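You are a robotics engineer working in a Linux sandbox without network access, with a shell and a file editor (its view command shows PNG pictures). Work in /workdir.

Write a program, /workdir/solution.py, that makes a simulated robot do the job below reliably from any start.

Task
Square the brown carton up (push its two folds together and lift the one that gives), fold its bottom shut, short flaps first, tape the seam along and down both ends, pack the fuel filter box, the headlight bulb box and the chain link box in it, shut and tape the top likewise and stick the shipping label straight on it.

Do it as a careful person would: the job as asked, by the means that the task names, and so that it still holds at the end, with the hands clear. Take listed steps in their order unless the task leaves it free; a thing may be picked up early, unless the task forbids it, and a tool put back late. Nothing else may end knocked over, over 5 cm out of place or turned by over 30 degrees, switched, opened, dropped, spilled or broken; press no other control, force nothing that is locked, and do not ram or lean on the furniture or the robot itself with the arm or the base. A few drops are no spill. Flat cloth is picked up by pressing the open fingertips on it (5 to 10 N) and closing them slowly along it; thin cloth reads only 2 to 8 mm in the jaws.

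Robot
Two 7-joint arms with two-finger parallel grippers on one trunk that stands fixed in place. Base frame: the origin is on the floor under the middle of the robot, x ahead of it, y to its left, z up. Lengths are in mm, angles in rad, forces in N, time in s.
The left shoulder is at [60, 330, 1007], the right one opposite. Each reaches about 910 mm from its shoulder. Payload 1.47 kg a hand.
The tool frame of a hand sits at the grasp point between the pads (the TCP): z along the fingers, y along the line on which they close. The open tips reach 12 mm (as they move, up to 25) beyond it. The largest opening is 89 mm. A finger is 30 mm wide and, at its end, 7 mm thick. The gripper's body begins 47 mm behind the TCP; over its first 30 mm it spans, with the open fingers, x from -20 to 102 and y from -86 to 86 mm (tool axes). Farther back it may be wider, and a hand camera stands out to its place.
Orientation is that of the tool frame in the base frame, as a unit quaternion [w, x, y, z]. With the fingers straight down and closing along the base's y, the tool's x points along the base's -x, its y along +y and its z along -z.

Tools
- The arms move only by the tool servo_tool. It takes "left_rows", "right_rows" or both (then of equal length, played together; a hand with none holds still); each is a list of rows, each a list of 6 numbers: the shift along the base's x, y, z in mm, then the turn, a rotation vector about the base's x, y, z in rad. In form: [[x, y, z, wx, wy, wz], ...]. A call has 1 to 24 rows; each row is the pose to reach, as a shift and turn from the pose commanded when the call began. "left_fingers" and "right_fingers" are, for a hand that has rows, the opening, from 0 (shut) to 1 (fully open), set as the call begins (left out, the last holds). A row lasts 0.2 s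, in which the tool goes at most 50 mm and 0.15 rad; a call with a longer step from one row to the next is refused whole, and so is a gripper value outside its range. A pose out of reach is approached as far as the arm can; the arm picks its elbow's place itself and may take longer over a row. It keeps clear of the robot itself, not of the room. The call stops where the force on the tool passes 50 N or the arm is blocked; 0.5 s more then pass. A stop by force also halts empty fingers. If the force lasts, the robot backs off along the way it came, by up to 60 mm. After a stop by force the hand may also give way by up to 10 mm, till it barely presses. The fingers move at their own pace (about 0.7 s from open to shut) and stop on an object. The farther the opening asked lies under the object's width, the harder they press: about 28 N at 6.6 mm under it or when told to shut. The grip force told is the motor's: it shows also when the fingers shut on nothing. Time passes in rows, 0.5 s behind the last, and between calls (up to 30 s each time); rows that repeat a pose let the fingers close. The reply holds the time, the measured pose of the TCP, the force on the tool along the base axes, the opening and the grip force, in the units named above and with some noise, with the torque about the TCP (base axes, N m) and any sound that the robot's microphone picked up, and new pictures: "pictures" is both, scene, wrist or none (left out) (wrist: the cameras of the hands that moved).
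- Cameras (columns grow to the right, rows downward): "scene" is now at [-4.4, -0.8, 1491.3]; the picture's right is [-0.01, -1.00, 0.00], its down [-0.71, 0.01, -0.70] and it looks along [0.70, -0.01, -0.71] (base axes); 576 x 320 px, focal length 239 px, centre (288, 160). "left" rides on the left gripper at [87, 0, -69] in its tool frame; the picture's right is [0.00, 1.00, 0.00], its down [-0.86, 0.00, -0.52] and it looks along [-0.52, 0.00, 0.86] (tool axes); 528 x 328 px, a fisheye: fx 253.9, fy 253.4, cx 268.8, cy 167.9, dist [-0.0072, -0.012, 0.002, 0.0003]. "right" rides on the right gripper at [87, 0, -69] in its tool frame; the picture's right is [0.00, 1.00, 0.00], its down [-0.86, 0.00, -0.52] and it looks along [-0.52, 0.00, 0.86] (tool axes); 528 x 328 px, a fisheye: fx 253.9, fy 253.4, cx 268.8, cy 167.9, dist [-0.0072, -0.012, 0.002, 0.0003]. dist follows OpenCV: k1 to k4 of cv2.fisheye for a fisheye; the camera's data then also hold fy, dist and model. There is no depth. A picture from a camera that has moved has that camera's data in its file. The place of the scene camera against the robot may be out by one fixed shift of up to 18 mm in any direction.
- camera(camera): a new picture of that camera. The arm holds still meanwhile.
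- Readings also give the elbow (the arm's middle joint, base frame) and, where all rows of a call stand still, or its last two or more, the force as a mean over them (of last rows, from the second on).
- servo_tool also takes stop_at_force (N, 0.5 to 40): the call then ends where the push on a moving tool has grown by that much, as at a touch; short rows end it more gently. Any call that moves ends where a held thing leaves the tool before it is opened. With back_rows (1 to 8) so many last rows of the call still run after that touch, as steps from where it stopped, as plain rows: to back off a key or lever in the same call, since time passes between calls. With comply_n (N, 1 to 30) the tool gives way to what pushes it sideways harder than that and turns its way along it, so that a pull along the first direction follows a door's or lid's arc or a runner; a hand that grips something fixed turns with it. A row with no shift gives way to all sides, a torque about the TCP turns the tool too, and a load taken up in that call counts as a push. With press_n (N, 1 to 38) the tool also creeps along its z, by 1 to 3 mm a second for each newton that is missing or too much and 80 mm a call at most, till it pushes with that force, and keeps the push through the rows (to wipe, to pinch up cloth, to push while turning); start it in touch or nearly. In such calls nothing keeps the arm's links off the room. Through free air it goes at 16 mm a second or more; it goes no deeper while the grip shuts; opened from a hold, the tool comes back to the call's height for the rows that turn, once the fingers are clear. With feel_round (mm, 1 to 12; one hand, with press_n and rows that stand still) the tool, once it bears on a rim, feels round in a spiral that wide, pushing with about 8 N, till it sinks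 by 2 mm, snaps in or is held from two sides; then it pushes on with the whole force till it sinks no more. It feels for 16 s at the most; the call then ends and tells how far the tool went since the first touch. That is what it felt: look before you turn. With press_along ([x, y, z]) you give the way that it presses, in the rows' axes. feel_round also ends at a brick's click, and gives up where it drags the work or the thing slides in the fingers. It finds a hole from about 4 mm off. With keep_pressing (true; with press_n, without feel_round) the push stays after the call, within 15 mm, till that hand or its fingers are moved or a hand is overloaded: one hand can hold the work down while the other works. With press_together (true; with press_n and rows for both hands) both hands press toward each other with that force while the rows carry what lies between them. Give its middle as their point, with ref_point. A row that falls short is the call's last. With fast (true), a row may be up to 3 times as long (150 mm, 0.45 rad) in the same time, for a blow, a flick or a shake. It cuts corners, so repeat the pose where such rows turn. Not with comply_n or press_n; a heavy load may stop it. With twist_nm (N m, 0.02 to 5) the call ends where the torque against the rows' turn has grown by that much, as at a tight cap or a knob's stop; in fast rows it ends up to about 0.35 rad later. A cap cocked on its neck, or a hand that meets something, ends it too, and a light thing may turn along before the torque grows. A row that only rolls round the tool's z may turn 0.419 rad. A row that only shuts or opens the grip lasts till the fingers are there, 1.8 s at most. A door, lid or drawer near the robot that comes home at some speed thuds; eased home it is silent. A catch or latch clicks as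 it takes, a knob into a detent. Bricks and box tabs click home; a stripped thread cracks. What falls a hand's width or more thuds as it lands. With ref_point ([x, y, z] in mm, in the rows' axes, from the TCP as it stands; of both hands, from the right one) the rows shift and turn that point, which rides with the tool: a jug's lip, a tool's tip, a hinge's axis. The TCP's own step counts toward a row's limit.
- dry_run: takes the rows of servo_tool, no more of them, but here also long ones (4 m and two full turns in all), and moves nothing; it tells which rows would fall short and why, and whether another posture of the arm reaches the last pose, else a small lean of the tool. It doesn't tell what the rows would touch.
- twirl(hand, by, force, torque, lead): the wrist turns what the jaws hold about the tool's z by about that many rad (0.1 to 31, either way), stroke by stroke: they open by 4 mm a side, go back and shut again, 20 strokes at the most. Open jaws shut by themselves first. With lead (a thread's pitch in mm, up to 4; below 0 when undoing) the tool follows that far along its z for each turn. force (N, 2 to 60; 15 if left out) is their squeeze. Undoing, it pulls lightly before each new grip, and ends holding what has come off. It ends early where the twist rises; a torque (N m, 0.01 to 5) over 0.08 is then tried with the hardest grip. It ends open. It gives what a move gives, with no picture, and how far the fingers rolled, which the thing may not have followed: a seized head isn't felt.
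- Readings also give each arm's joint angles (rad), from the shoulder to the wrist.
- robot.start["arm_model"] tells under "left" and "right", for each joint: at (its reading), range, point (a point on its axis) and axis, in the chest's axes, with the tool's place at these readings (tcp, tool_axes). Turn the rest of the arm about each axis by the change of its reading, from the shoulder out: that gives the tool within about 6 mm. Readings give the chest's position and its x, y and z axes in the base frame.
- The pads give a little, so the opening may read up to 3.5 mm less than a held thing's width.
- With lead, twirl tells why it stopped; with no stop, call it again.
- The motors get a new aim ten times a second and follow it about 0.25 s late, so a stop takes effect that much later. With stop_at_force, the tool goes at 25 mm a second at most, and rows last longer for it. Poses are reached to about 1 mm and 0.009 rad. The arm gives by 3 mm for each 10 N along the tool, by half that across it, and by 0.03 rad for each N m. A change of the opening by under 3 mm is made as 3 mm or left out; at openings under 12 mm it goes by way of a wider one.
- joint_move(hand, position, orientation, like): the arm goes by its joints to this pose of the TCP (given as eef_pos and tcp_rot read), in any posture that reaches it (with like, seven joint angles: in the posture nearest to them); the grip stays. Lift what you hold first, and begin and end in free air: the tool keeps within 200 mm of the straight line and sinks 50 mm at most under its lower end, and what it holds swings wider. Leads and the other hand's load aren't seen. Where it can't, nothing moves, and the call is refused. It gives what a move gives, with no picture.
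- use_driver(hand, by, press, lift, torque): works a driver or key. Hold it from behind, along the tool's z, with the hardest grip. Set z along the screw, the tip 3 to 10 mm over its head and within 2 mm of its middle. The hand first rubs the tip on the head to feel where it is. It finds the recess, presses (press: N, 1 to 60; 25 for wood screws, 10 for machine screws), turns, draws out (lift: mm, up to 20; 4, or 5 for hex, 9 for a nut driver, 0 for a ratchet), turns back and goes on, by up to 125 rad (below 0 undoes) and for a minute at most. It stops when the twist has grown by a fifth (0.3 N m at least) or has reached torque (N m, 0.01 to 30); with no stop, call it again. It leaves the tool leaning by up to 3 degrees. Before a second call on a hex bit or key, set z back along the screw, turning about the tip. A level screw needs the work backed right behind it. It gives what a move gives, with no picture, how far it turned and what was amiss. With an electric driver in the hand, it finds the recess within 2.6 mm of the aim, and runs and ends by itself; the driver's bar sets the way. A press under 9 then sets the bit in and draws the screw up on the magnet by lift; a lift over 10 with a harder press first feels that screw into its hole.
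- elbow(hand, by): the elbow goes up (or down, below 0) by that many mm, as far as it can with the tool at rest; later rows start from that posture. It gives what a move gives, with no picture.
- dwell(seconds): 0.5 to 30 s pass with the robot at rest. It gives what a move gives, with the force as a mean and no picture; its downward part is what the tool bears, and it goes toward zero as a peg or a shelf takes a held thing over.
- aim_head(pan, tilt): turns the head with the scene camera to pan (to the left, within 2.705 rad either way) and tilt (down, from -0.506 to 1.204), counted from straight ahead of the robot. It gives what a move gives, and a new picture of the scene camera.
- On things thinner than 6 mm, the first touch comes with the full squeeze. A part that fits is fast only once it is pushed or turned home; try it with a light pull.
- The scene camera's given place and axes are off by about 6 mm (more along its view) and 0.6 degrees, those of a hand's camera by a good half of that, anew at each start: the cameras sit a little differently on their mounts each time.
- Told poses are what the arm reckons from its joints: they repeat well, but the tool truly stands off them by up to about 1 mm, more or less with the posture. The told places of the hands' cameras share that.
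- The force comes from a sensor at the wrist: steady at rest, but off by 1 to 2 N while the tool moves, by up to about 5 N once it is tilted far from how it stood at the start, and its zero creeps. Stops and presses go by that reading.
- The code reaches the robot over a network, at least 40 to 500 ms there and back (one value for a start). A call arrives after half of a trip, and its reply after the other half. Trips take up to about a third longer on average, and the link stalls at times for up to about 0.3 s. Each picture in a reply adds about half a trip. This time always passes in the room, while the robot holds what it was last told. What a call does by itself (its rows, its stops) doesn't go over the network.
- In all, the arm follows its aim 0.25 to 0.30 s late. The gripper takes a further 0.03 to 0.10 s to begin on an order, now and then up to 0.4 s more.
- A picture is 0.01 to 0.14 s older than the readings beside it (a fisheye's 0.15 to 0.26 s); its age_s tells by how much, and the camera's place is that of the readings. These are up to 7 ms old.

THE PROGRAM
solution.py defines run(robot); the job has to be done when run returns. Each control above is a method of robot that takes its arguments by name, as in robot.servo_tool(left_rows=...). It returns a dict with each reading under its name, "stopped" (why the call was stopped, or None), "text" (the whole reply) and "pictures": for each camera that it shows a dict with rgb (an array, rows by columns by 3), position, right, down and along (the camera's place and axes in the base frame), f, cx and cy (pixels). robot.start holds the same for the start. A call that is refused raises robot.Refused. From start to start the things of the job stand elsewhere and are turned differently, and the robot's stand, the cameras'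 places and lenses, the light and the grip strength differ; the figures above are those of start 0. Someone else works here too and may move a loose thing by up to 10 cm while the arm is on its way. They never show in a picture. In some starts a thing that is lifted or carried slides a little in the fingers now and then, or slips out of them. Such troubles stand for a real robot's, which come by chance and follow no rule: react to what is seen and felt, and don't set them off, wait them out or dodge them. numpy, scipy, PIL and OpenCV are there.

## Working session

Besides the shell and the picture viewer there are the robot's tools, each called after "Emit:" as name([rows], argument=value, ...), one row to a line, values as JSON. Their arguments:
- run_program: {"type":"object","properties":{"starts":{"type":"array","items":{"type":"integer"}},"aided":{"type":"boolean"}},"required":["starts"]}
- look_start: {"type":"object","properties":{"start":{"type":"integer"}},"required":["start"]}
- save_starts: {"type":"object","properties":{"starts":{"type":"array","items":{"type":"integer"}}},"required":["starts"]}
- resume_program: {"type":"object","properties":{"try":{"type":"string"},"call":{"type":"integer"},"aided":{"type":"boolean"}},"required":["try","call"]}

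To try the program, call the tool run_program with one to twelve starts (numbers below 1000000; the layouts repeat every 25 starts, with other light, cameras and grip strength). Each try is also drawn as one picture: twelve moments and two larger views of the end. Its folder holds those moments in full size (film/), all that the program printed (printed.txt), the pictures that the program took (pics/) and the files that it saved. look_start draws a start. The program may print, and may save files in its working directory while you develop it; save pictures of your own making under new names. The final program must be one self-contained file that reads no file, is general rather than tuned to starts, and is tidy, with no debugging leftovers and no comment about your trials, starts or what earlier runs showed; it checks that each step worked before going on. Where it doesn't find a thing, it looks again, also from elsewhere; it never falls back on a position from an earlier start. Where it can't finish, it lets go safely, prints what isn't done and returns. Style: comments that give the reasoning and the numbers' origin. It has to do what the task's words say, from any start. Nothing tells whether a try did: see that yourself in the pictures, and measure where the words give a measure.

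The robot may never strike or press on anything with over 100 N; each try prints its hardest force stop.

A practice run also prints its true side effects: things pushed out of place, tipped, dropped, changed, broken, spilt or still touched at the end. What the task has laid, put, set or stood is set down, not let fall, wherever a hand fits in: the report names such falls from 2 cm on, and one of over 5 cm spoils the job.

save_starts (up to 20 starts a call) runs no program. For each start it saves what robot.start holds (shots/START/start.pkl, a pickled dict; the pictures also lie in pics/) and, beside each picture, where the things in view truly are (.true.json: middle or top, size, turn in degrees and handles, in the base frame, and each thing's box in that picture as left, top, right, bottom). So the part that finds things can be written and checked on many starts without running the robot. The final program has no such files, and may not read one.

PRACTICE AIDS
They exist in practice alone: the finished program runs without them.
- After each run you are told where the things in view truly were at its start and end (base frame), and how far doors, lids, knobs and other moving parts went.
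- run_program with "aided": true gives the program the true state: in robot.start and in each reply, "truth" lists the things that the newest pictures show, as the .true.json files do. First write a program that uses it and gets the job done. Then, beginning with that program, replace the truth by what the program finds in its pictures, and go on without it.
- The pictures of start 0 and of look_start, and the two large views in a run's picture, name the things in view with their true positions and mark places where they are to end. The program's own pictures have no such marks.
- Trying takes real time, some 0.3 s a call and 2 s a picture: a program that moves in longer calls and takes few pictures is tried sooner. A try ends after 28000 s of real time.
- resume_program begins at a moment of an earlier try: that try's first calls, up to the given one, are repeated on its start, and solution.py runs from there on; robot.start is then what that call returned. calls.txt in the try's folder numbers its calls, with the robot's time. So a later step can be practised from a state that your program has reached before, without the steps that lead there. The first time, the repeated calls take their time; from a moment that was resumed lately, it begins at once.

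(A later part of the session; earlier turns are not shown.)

```bash
cd /workdir; wc -l prog/*
```

```text
  217 prog/a_base.py
  258 prog/b_vision.py
  255 prog/c_poses.py
  168 prog/d_arms.py
  237 prog/e_work.py
  505 prog/f_job.py
   94 prog/z_dev.py
 1734 total
```

```bash
cd /workdir; cat prog/f_job.py
```

```text
# ================================================================ the job

TRIES = 6       # for each step
HOLD_DOWN = 15  # N on the shut flaps: twice what the roller presses with, so the carton neither slides nor tips


class Job(Handling):
    def __init__(self, robot):
        super().__init__(robot)
        self.bench = None           # where the carton is worked on
        self.gun_home = None        # where the tape gun belongs, until it is seen there again
        self.seat = None            # how it sits in the right jaws
        self.label_skew = None      # how the label lies in the left jaws, while it does

    def steps(self):
        return [('find the things', self.survey),
                ('square the carton up', self.square),
                ('stand it bottom up', self.stand_up),
                ('fold the bottom shut', self.shut, BOTTOM_OPEN, BOTTOM_SHUT),
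                ('tape the bottom', self.tape, BOTTOM_TAPED),
                ('lay the tape gun aside', self.tidy_gun),
                ('lay the carton on its side', self.quarter_turn, BOTTOM_TAPED, ON_SIDE),
                ('stand it on its bottom', self.quarter_turn, ON_SIDE, TOP_OPEN),
                *((f'pack the {name}', self.pack, name) for name in BOXES),
                ('fold the top shut', self.shut, TOP_OPEN, TOP_SHUT),
                ('tape the top', self.tape, TOP_TAPED),
                ('stick the label on', self.stick_label),
                ('press the label down', self.press_label),
                ('leave the tape gun in its place', self.tidy_gun)]

    # ------------------------------------------------------------ squaring up

    def room_to_square(self, flat):
        stages = [feeling_poses(flat), *(squaring_poses(flat, angle, 0) for angle in (0, 25, 45, 65, 85)),
                  clamp_poses(squared_place(flat).at(z=LYING), flat.yaw, 0, WIDE)]
        feet = [flat.at(-30, y) for y in (-FOLD - 25, FOLD + 25)]       # both hands have to feel the table
        return self.find_room(flat, footprint(flat, RIM, FOLD + 5), stages, feet)

    def room_to_swing(self, flat, end, angle):
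        places = [swung(flat, end, angle * part) for part in (0, .5, 1)]
        swept = np.vstack([footprint(place, RIM + 5, FOLD + 5) for place in places])
        stages = [{RIGHT: swing_pose(place, end, np.sign(angle), 15)} for place in places]
        return self.find_room(flat, swept, stages, [place.p - 90 * X for place in places])

    def plan_flat(self, flat):
        """Room to square the flat carton as it is turned, or else to turn it further: (room, end to push, angle)."""
        room = abs(flat.yaw) < 33 and self.room_to_square(flat)     # turned more, it is out of the wrists' ranges
        if room:
            return room, 0, 0
        angle = np.clip(-flat.yaw, -30, 30)
        for end in (-1, 1):
            room = self.room_to_swing(flat, end, angle)
            if room and abs(angle) > 5:
                return room, end, angle
        raise Setback('there is no room to open the carton')

    def drag_flat(self, flat, target):
        """Fingers grip card better than the table does, but it lags by about a seventh of the way."""
        pose = pressing(flat.at(z=3 * BOARD), 0, 10, OPEN)
        self.travel({RIGHT: moved(pose, 12 * UP)}, self.over())
        self.bear(RIGHT, pose, 7)
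        self.shift(RIGHT, 1.15 * (target.p - flat.p), step=8)

    def swing_flat(self, flat, end, angle):
        sense = np.sign(angle)
        start = swing_pose(flat, end, sense, 15)
        self.travel({RIGHT: moved(start, 20 * UP)}, self.over(), {RIGHT: 0})
        arc = [swing_pose(swung(flat, end, part), end, sense) for part in np.linspace(0, angle, 5)]
        self.move(RIGHT, start, *arc, step=8)

    def lay_out(self):
        """Slides and turns the flat carton till its bottom faces the robot and both hands get at its folds."""
        for _ in range(20):
            self.rest(LEFT)
            flat = self.locate(FLAT)
            (target, needed), end, angle = self.plan_flat(flat)
            half_way = Place((flat.p + target.p) / 2, flat.yaw)
            if self.clear_away(np.vstack([needed, footprint(half_way, RIM, FOLD)])):
                continue
            if norm(target.p - flat.p) > 5:
                self.drag_flat(flat, target)
            elif angle:
                self.swing_flat(flat, end, angle)
            else:
                return flat
            self.shift(RIGHT, 40 * UP, step=15)
        raise Setback('the flat carton does not follow the fingers')

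    def feel_table(self, flat):
        """Sets both hands down beside the folds; tells by how much each finds the table above its reckoned height."""
        above = {hand: moved(pose, 20 * UP) for hand, pose in feeling_poses(flat).items()}
        self.travel(above, self.over(), {LEFT: 0, RIGHT: 0})
        level = {}
        for hand in HANDS:
            self.shift(hand, -30 * UP, step=2, touch=2)
            level[hand] = hand_points(self.pose(hand), 0)[:, 2].min() - TABLE
            if abs(level[hand]) > 3:
                raise Setback('a finger did not come down beside the carton')
        self.confirm(LEFT, FLAT, flat, 15)
        return level

    def square(self):
        """Pushes the two folds together and lifts the one that gives, the right one, till the carton is a tube."""
        self.stance = None
        flat = self.lay_out()
        level = self.feel_table(flat)       # the creases have to be met to a millimetre

        def poses(angle, squeeze):
            return {hand: moved(pose, level[hand] * UP) for hand, pose in squaring_poses(flat, angle, squeeze).items()}
        self.path([poses(0, -APART), poses(0, -APART / 2)], step=6)
        self.grip(RIGHT, 25)
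        idle = self.force(RIGHT)
        # The arms give way: 22 mm of squeeze make the 15 to 20 N under which the fold starts to rise.
        self.path([poses(0, 22)], step=4)
        self.path([poses(angle, 22) for angle in (5, 8, 12, 18, 25)], step=3)
        if norm(self.force(RIGHT) - idle) < 4:
            raise Setback('the fold did not rise with the fingers')
        self.path([poses(angle, np.interp(angle, [25, 60], [22, 5])) for angle in range(30, 86, 5)], step=8)
        # The left hand has to leave now, so the right one presses down till friction alone holds the carton.
        self.path([poses(88, 10)], step=4)
        self.move(LEFT, *(moved(self.aim[LEFT], flat.vector(0, y, z)) for y, z in ((12, 0), (110, 170))))
        # Creases spring back by some 48 degrees, so the walls are bent to 135, which is as far as they go.
        self.move(RIGHT, *(poses(a, np.interp(a, [95, 120], [10, 4]))[RIGHT] for a in range(95, 136, 10)), step=8)
        self.wait(2)
        self.move(RIGHT, *(poses(angle, 4)[RIGHT] for angle in (125, 115, 105, 95, 90)), step=8)
        self.shift(RIGHT, flat.vector(0, -10, 40), step=8)
        self.carton, self.stance = squared_place(flat), TUBE
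        self.measure(TUBE)
        del self.places[FLAT]

    # ------------------------------------------------------------ turning the carton

    def find_bench(self):
        """Where the carton can be turned, folded, packed and taped: at best midway in both arms' ranges.

        The farthest reaches are those of turning, of packing the right slot and of folding the far flap.
        """
        wish = Place(V(500, -180, TABLE), 0)
        stages = [clamp_poses(wish.at(z=LID + HIGH_GRIP), 0, LEAST_LEAN, WIDE),
                  {LEFT: slot_pose(wish, BOXES['headlight bulb box'], SLOTS[1], FLOOR + 100)},
                  {LEFT: far_flap_pose(wish.raised(RIM), 0, 15)}]
        swept = np.vstack([footprint(wish.shifted(-20), 110, HALF_L + 10), footprint(wish, 35, 165)])  # carton, gun
        room = self.find_room(wish, swept, stages, [wish.at(-LYING - 5.5)],
                              toll=lambda place: 6 * abs(pinch_skew(self.places[LABEL], place)))
        if not room:
            raise Setback('there is no room to stand the carton')
        return room

    def stand_up(self):
        self.bench, needed = self.find_bench()
        self.clear_away(needed)
        self.quarter_turn(TUBE, BOTTOM_OPEN)

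    def descend(self, poses):
        """Lowers both hands beside the carton, gently, in case it has been moved."""
        if self.path([poses], touch=6):
            raise Setback('a hand met something on its way down beside the carton')

    def quarter_turn(self, before, after):
        """Lifts the carton between both hands, tips its near side up and sets it on the bench."""
        self.measure(before, after)
        if self.stance is after:
            return
        grip = HIGH_GRIP if after is TOP_OPEN else 0
        high = 200                      # the corners swing 147 mm wide, and have to pass over the boxes

        def poses(place, height, lean, half):
            return clamp_poses(place.at(*height * UP + Ry(lean - last) @ UP * grip), place.yaw, lean, half)
        # The right hand leans back at first and forward at last, as evenly as the things under its camera allow.
        for last in range(40, LEAST_LEAN - 1, -5):
            lowest = poses(self.bench, after.middle, last, WIDE)[RIGHT]
            if clearance(hand_points(lowest, 0), self.blocks(self.places)) > 12:
                break
        first = last - 96               # the carton lags by 6 degrees
        over = TABLE + before.top + 50
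        self.travel(poses(self.carton, before.top + 15, -20, WIDE + 10), over, {LEFT: 0, RIGHT: 0})
        self.descend(poses(self.carton, before.middle, -20, WIDE))
        self.path([poses(self.carton, before.middle, first, WIDE)], step=25)
        idle = self.force(LEFT)
        self.path([poses(self.carton, before.middle, first, TIGHT)], step=5)
        self.path([poses(self.carton, high, first, TIGHT),
                   *(poses(self.bench, high, lean, TIGHT) for lean in range(first, last + 1, 16)),
                   poses(self.bench, after.middle + 12, last, TIGHT)], step=18, turn=.1)
        if norm(self.force(LEFT) - idle) > 4:       # it has come along
            self.carton, self.stance = self.bench, after
        self.path([poses(self.bench, after.middle, last, TIGHT)], step=3)
        self.path([poses(self.bench, after.middle, last, WIDE)], step=6)
        for hand in HANDS:
            self.rest(hand)
        self.measure(after)

    # ------------------------------------------------------------ folding

    def shut(self, before, after):
        """Folds the carton's upper four flaps; the left hand then holds them.

        A flap takes 4 N and the carton weighs 1 N, so every push is balanced by the other hand or comes from above.
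        Flaps spring half way back, so each is held until the next one covers it.
        """
        if not self.hold:
            self.measure(before)
            for fold in (self.fold_short_flaps, self.fold_far_flap, self.fold_near_flap):
                fold(self.carton.raised(before.middle))
            self.stance, self.hold = after, 'seam'
        self.measure(after)

    def fold_short_flaps(self, middle):
        """Both go half way together; then the left one leads, so that the right hand ends up on both."""
        def poses(left, right):
            return {LEFT: left_flap_pose(middle, left), RIGHT: right_flap_pose(middle, right)}
        above = {hand: moved(pose, 45 * UP) for hand, pose in poses(-12, -12).items()}
        self.travel(above, self.over(), {LEFT: 0, RIGHT: OPEN})
        self.descend(poses(-12, -12))
        idle = self.force(RIGHT)[2]
        self.path([poses(*angles) for angles in zip((0, 15, 30, 45, 60, 75, 90, 90, 90, 90),
                                                    (0, 15, 30, 42, 48, 52, 56, 70, 82, 95))], step=6)
        if self.force(RIGHT)[2] - idle < 1.5:
            raise Setback('the short flaps are not under the fingers')

    def fold_far_flap(self, middle):
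        """The left hand presses on its edge and draws it in by friction; then the right one takes it over."""
        depths = {0: 12, 10: 12, 22: 10, 30: 8, 38: 6, 45: 5, 60: 4, 75: 4, 90: 8}      # by angle; 12 mm make 10 N
        self.shift(LEFT, middle.vector(0, 40, 110))
        self.move(LEFT, far_flap_pose(middle, 0, 30), far_flap_pose(middle, 0, 8))
        self.move(LEFT, *(far_flap_pose(middle, a, -depth) for a, depth in depths.items() if a <= 45), step=4)
        self.shift(RIGHT, 110 * UP, step=15)        # from 45 degrees on, this flap keeps the short ones down
        self.move(LEFT, *(far_flap_pose(middle, a, -depth) for a, depth in depths.items() if a > 45), step=6)
        hold = pressing(middle.at(42, -5, LID), middle.yaw + 95, 50)    # with the knuckles out of the near flap's arc
        self.travel({RIGHT: moved(hold, 15 * UP)}, self.over() - 30, {RIGHT: 0})
        if abs(self.bear(RIGHT, hold, HOLD_DOWN)) > 2 * BOARD:
            raise Setback('the far flap is not down')

    def fold_near_flap(self, middle):
        self.travel({LEFT: near_flap_pose(middle, -12)}, self.over() - 20, {LEFT: 48})
        idle = self.force(LEFT)[2]
        self.move(LEFT, *(near_flap_pose(middle, angle) for angle in range(0, 91, 15)), step=6)
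        if not -3 < self.bear(LEFT, near_flap_pose(middle, 90), HOLD_DOWN, idle) < 8:
            raise Setback('the flaps are not shut')
        self.shift(RIGHT, middle.vector(0, -60, 60))

    # ------------------------------------------------------------ taping

    def pick_gun(self, tilt):
        self.rest(RIGHT)
        self.seat = Seat(0, tilt)
        self.close_in(RIGHT, GUN, lambda: gun_grasp(self.places[GUN], self.seat), 130)
        pose = gun_grasp(self.places[GUN], self.seat)
        self.move(RIGHT, moved(pose, 60 * UP), gap=60)
        self.reach_down(RIGHT, GUN, pose)
        self.confirm(RIGHT, GUN, self.places[GUN], 7)
        self.gun_home = self.gun_home or self.places[GUN]
        self.take(RIGHT, GUN, [GUN_HANDLE])

    def tidy_gun(self):
        """Sees that the gun is back in its place. If it has slipped out it is fetched, from straight above."""
        for _ in range(3):
            if not self.gun_home:
                return
            gun, home = self.locate(GUN), self.gun_home
            if norm(gun.p - home.p) < 20 and abs(wrap(gun.yaw - home.yaw)) < 8:
                self.gun_home = None
            else:
                self.pick_gun(0)
                self.holding[RIGHT] = gun_grasp(home, self.seat)
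                self.put_back(RIGHT)
        raise Setback('the tape gun is not in its place')

    def hold_aside(self, middle):
        """Puts the left hand beside the seam, where it keeps the carton from tipping under the roller."""
        *way, hold = way_aside(middle)
        if self.hold:
            self.shift(LEFT, middle.vector(0, 10, 35), step=15)
            self.shift(LEFT, -60 * X)
        self.hold = None
        self.move(LEFT, *way, gap=0)
        self.unwind(LEFT, way[-1], ELBOW_BACK)
        self.move(LEFT, moved(hold, 12 * UP))
        self.bear(LEFT, hold, HOLD_DOWN)
        self.hold = 'aside'

    def release_lid(self):
        hold, self.hold = self.hold, None
        if hold == 'aside':
            self.move(LEFT, *way_aside(self.carton.raised(self.stance.middle))[::-1])

    def tape(self, after):
        """Fetches the gun, tapes the seam that is uppermost, and returns the gun."""
        self.tidy_gun()
        if not self.hold:       # a second strip, over one that fell short
            self.measure(after)
            self.hold_aside(self.carton.raised(after.middle))
        middle = self.carton.raised(after.middle)
        self.pick_gun(GUN_TILT)
        self.keep_bearing(LEFT)         # a touch of either hand makes both give way
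        self.carry_gun(HALF_RAISED)
        self.unwind(RIGHT, self.aim[RIGHT], ELBOW_OUT)
        try:
            self.roll_tape(middle)
        finally:
            with contextlib.suppress(Setback):      # a gun lost on the way back is fetched later
                self.return_gun(middle)
        self.let_go()
        self.release_lid()
        self.stance = after
        self.check_tape()

    def carry_gun(self, *goals, pace=LADEN):
        """Takes the gun through its poses, turning it about its roller, and sees how it then sits in the jaws.

        Its nose sinks by up to 10 degrees in a weak grip, which would put the roller 35 mm beside the seam.
        """
        legs = itertools.pairwise([held_gun(self.aim[RIGHT], self.seat), *goals])
        way = [blend(*leg, part) for leg in legs for part in (.25, .5, .75, 1)]
        self.move(RIGHT, *(gun_hand(pose, self.seat) for pose in way), **pace)
        self.seat = gun_seat(self.picture(RIGHT), self.pose(RIGHT))

    def weigh_gun(self, middle):
        """What the gun's weight does to the force and to the arm at both ends of its range of pitch: (idle, sag).

        It ends with the roller 30 mm off the start of its stroke.
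        """
        ways = {LOW_PITCH: [(HALF_RAISED[0], on_seam(middle, 0, 0, LOW_PITCH)[1])],
                STEEP_PITCH: [on_seam(self.carton, -200, 38, STEEP_PITCH), on_seam(middle, -150, -10, STEEP_PITCH)]}
        idle, sag = {}, {}
        for pitch, way in ways.items():
            self.carry_gun(*way)
            idle[pitch], sag[pitch] = self.force(RIGHT), self.pose(RIGHT)[0] - self.aim[RIGHT][0]
        if self.seat.slide > 15:        # the longer lever would pry the jaws open
            raise Setback('the tape gun has slid in the jaws')
        return idle, sag

    def roll_tape(self, middle):
        """Rolls the tape on by feel, and cuts it."""
        idle, sag = self.weigh_gun(middle)
        error = -8 * Y      # of the carton's and the roller's places, as felt so far; at first on the safe side

        def hand_pose(point, pitch):
            return moved(gun_hand(on_seam(middle, *(point + error)[1:], pitch), self.seat), -at_pitch(sag, pitch))

        def roll_to(point, normal, pitch):
            """Tape takes hold from 4 N on. On the walls the lever is long, and much more would pry the jaws open."""
            newtons, give = np.interp(normal[2], [0, 1], [5.3, 7.5]), at_pitch(ROLLER_GIVE, pitch)
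            for _ in range(10):
                self.move(RIGHT, hand_pose(point - newtons * give @ normal, pitch), step=4, turn=.06)
                force = (self.force(RIGHT) - at_pitch(idle, pitch)) @ Rz(middle.yaw) * (Y + UP)
                felt = unit(force + normal)     # the surface's true normal in touch, the planned one in free air
                excess = force @ felt - newtons
                error[:] += np.clip(.7 * excess * (felt @ give @ felt), -3, 3) * felt
                if force @ felt > 4.4 and excess < 4:
                    return
            raise Setback('the roller lost the carton')

        self.heard = ''
        for point, normal, pitch in tape_stroke():
            roll_to(point, normal, pitch)
            if point[1] == TAPE_HOLDS and self.hold == 'seam':
                if 'rip' not in self.heard:
                    raise Setback('no tape is heard coming off the roll')
                self.hold_aside(middle)
                roll_to(point, normal, pitch)
        for pitch in (46, 52, 56):      # raising the handle brings the blade to the tape
            self.move(RIGHT, hand_pose(point - 5 * normal, pitch), turn=.05)
            if 'snap' in self.heard:
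                return

    def return_gun(self, middle):
        """Takes the gun from anywhere on its stroke outward, over the carton, down beside it, and to its place."""
        if not self.holding[RIGHT]:
            return
        roller, axes = held_gun(self.aim[RIGHT], self.seat)
        (_, y, z), handle = (roller - middle.p) @ Rz(middle.yaw), -axes[:, 0] @ Rz(middle.yaw)
        y, pitch = np.clip(1.17 * y, -150, 140), max(heading(handle[1:]), 55)
        self.carry_gun(on_seam(middle, y, z + 30, pitch), pace={'step': 12})
        if y > -125:
            self.carry_gun(on_seam(middle, y, 100, pitch), on_seam(middle, -200, 100, 85))
        self.carry_gun(on_seam(self.carton, -200, 38, 85), HALF_RAISED)
        self.unwind(RIGHT, self.aim[RIGHT])
        self.holding[RIGHT] = gun_grasp(self.gun_home, self.seat)
        self.move(RIGHT, moved(self.holding[RIGHT], 50 * UP), **LADEN)

    def check_tape(self):
        """Looks at the seam from above and from both ends, as glare can hide the tape in any one view."""
        pics = [self.measure(self.stance)]
        middle, tails = self.carton.raised(self.stance.middle), []
        for hand in (RIGHT, LEFT):
            pics.append(self.look(hand, middle.at(0, SIDE[hand] * 290), 250))
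            tails += [taped(pics[-1], middle, SIDE[hand] * (HALF_L + BOARD), z) for z in (36, 18)]
        seam = [any(taped(pic, middle, y, LID) for pic in pics) for y in range(-90, 91, 30)]
        if not all(seam + tails):
            raise Setback('the tape does not run along the seam and down both ends')

    # ------------------------------------------------------------ packing

    def contents(self):
        """For each slot, the boxes that are seen in it; 250 square mm are a tenth of the smallest one's top."""
        pic = self.measure(TOP_OPEN)

        def seen(box, slot):
            return colour_area(pic, box.colour, self.carton.shifted(y=slot.y).raised(50), (HALF_W - 5, 45)) > 250
        return {slot: [name for name, box in BOXES.items() if seen(box, slot)] for slot in SLOTS}

    def pack(self, name):
        contents = self.contents()
        if name not in itertools.chain(*contents.values()):     # it may be in already, after slipping from the fingers
            self.put_in(name, contents)
            if name not in itertools.chain(*self.contents().values()):
                raise Setback(f'the {name} is not seen in the carton')
        del self.places[name]

    def put_in(self, name, contents):
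        """Sets a box on the floor of the carton if a slot is free, or else on a box that leaves it the height."""
        box = BOXES[name]
        floors = {slot: FLOOR + sum(BOXES[other].height for other in contents[slot]) for slot in SLOTS}
        slot = min(SLOTS, key=lambda slot: (floors[slot] > FLOOR, floors[slot] + box.height > CEILING))
        ways = [(turn, slot.tilt, slot.grip, 0) for turn in (0, 180)]
        if not self.box_grip(name, ways, 7):        # as it lies, it can't be held the way that the slot needs
            self.park(name, footprint(self.carton, HALF_W, HALF_L))
        self.pick_box(name, ways)
        *way_in, goal = (slot_pose(self.carton, box, slot, floor) for floor in (205, 190, 145, 100, floors[slot]))
        self.travel({LEFT: way_in[0]}, self.over(), step=30)
        if self.move(LEFT, *way_in[1:], touch=6) or not self.lower(LEFT, goal, deeper=floors[slot] + 1):
            raise Setback(f'the {name} does not come to rest where it should')
        self.release(LEFT, min(self.gap(LEFT) + 6, WIDEST_GAP))
        self.shift(LEFT, 30 * UP, step=8)
        self.move(LEFT, *way_in[::-1], gap=30, step=20)

    # ------------------------------------------------------------ labelling

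    def pick_label(self):
        """Pinches the label's free end with the left hand, and peels it up from its stand."""
        self.rest(RIGHT)
        skew = pinch_skew(self.locate(LABEL), self.carton)
        self.travel({LEFT: (LEVEL[0], REST[LEFT][1])}, self.over())
        self.unwind(LEFT, self.aim[LEFT])
        self.move(LEFT, (LEVEL[0], LEVEL[1] @ Rz(90)), LEVEL)
        self.close_in(LEFT, LABEL, lambda: label_approach(self.places[LABEL], skew)[0], 96)
        label = self.places[LABEL]
        before, *over_end = label_approach(label, skew)
        self.move(LEFT, moved(before, 80 * UP), gap=30)
        self.reach_down(LEFT, LABEL, before)
        self.move(LEFT, *over_end, step=8)
        self.grip(LEFT, 0)
        self.move(LEFT, label_grasp(label, LABEL_HEIGHT + 40, 75, skew), step=4)
        self.shift(LEFT, 100 * UP, step=20)
        if spot_near(self.picture(LEFT), LABEL, label, allowance=.1):
            raise Setback('the label is still on its stand')
        self.label_skew = skew
        self.move(LEFT, LEVEL, STEEP, step=25, turn=.1)

    def stick_label(self):
        """Lays the label on the carton, square to its edges.

        Its free end droops and lands first. The held end sticks to the lower finger, so the right hand pins the label
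        to the carton while the left one slides off.
        """
        self.measure(TOP_TAPED)
        if self.label_skew is None:
            self.pick_label()
        target, skew = label_target(self.carton), self.label_skew

        def held(above, back=0):
            return label_grasp(target.shifted(-back), TOP_TAPED.top + above, 70, skew)
        self.move(LEFT, STEEP, held(110), held(70), step=20, turn=.1)
        self.travel({RIGHT: label_pat(target, 110, 40)}, self.over(), {RIGHT: 30})
        free_end = target.shifted(25).raised(TOP_TAPED.top + 45)
        if colour_area(self.picture(RIGHT), 'white', free_end, (15, 30)) < 700:     # of 1800 square mm
            self.label_skew = None
            raise Setback('the label is not in the fingers')
        self.move(LEFT, held(14), step=6)
        self.move(RIGHT, label_pat(target, 30, 25))
        self.move(RIGHT, label_pat(target, 30, -7), step=8)
        self.move(LEFT, held(18), gap=13)
        self.label_skew = None
        self.move(LEFT, held(18, 36), step=6)
        self.move(LEFT, held(80, 70), STEEP)

    def press_label(self):
        """The fingers grip too well to rub it down, so they pat it, each time long enough for the lagging arm."""
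        target = label_target(self.carton)
        pats = [label_pat(target, along, above) for along in range(48, -50, -19) for above in (8, -6, -6, -6, 8, 8)]
        self.move(RIGHT, label_pat(target, 30, 8), *pats, step=20)
        self.move(RIGHT, label_pat(target, 0, 60), label_pat(target, 80, 100))
        score, place = match(self.picture(RIGHT), label_model(TOP_TAPED.top), target, 35, 15)
        if score < MODELS[LABEL][1] or abs(wrap(place.yaw - target.yaw)) > 5:
            raise Setback('the label is not seen lying straight on the carton')


def run(robot):
    job = Job(robot)
    steps = job.steps()
    for number, (name, step, *arguments) in enumerate(steps):
        for _ in range(TRIES):
            try:
                step(*arguments)
                break
            except (Setback, robot.Refused) as why:
                print(f'Could not {name}: {why}')
                job.let_go()
        else:
            with contextlib.suppress(Setback, robot.Refused):
                job.release_lid()
            job.let_go()
            print('Not done: ' + '; '.join(step[0] for step in steps[number:]))
            return
    print('The carton is packed, taped and labelled.')
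```

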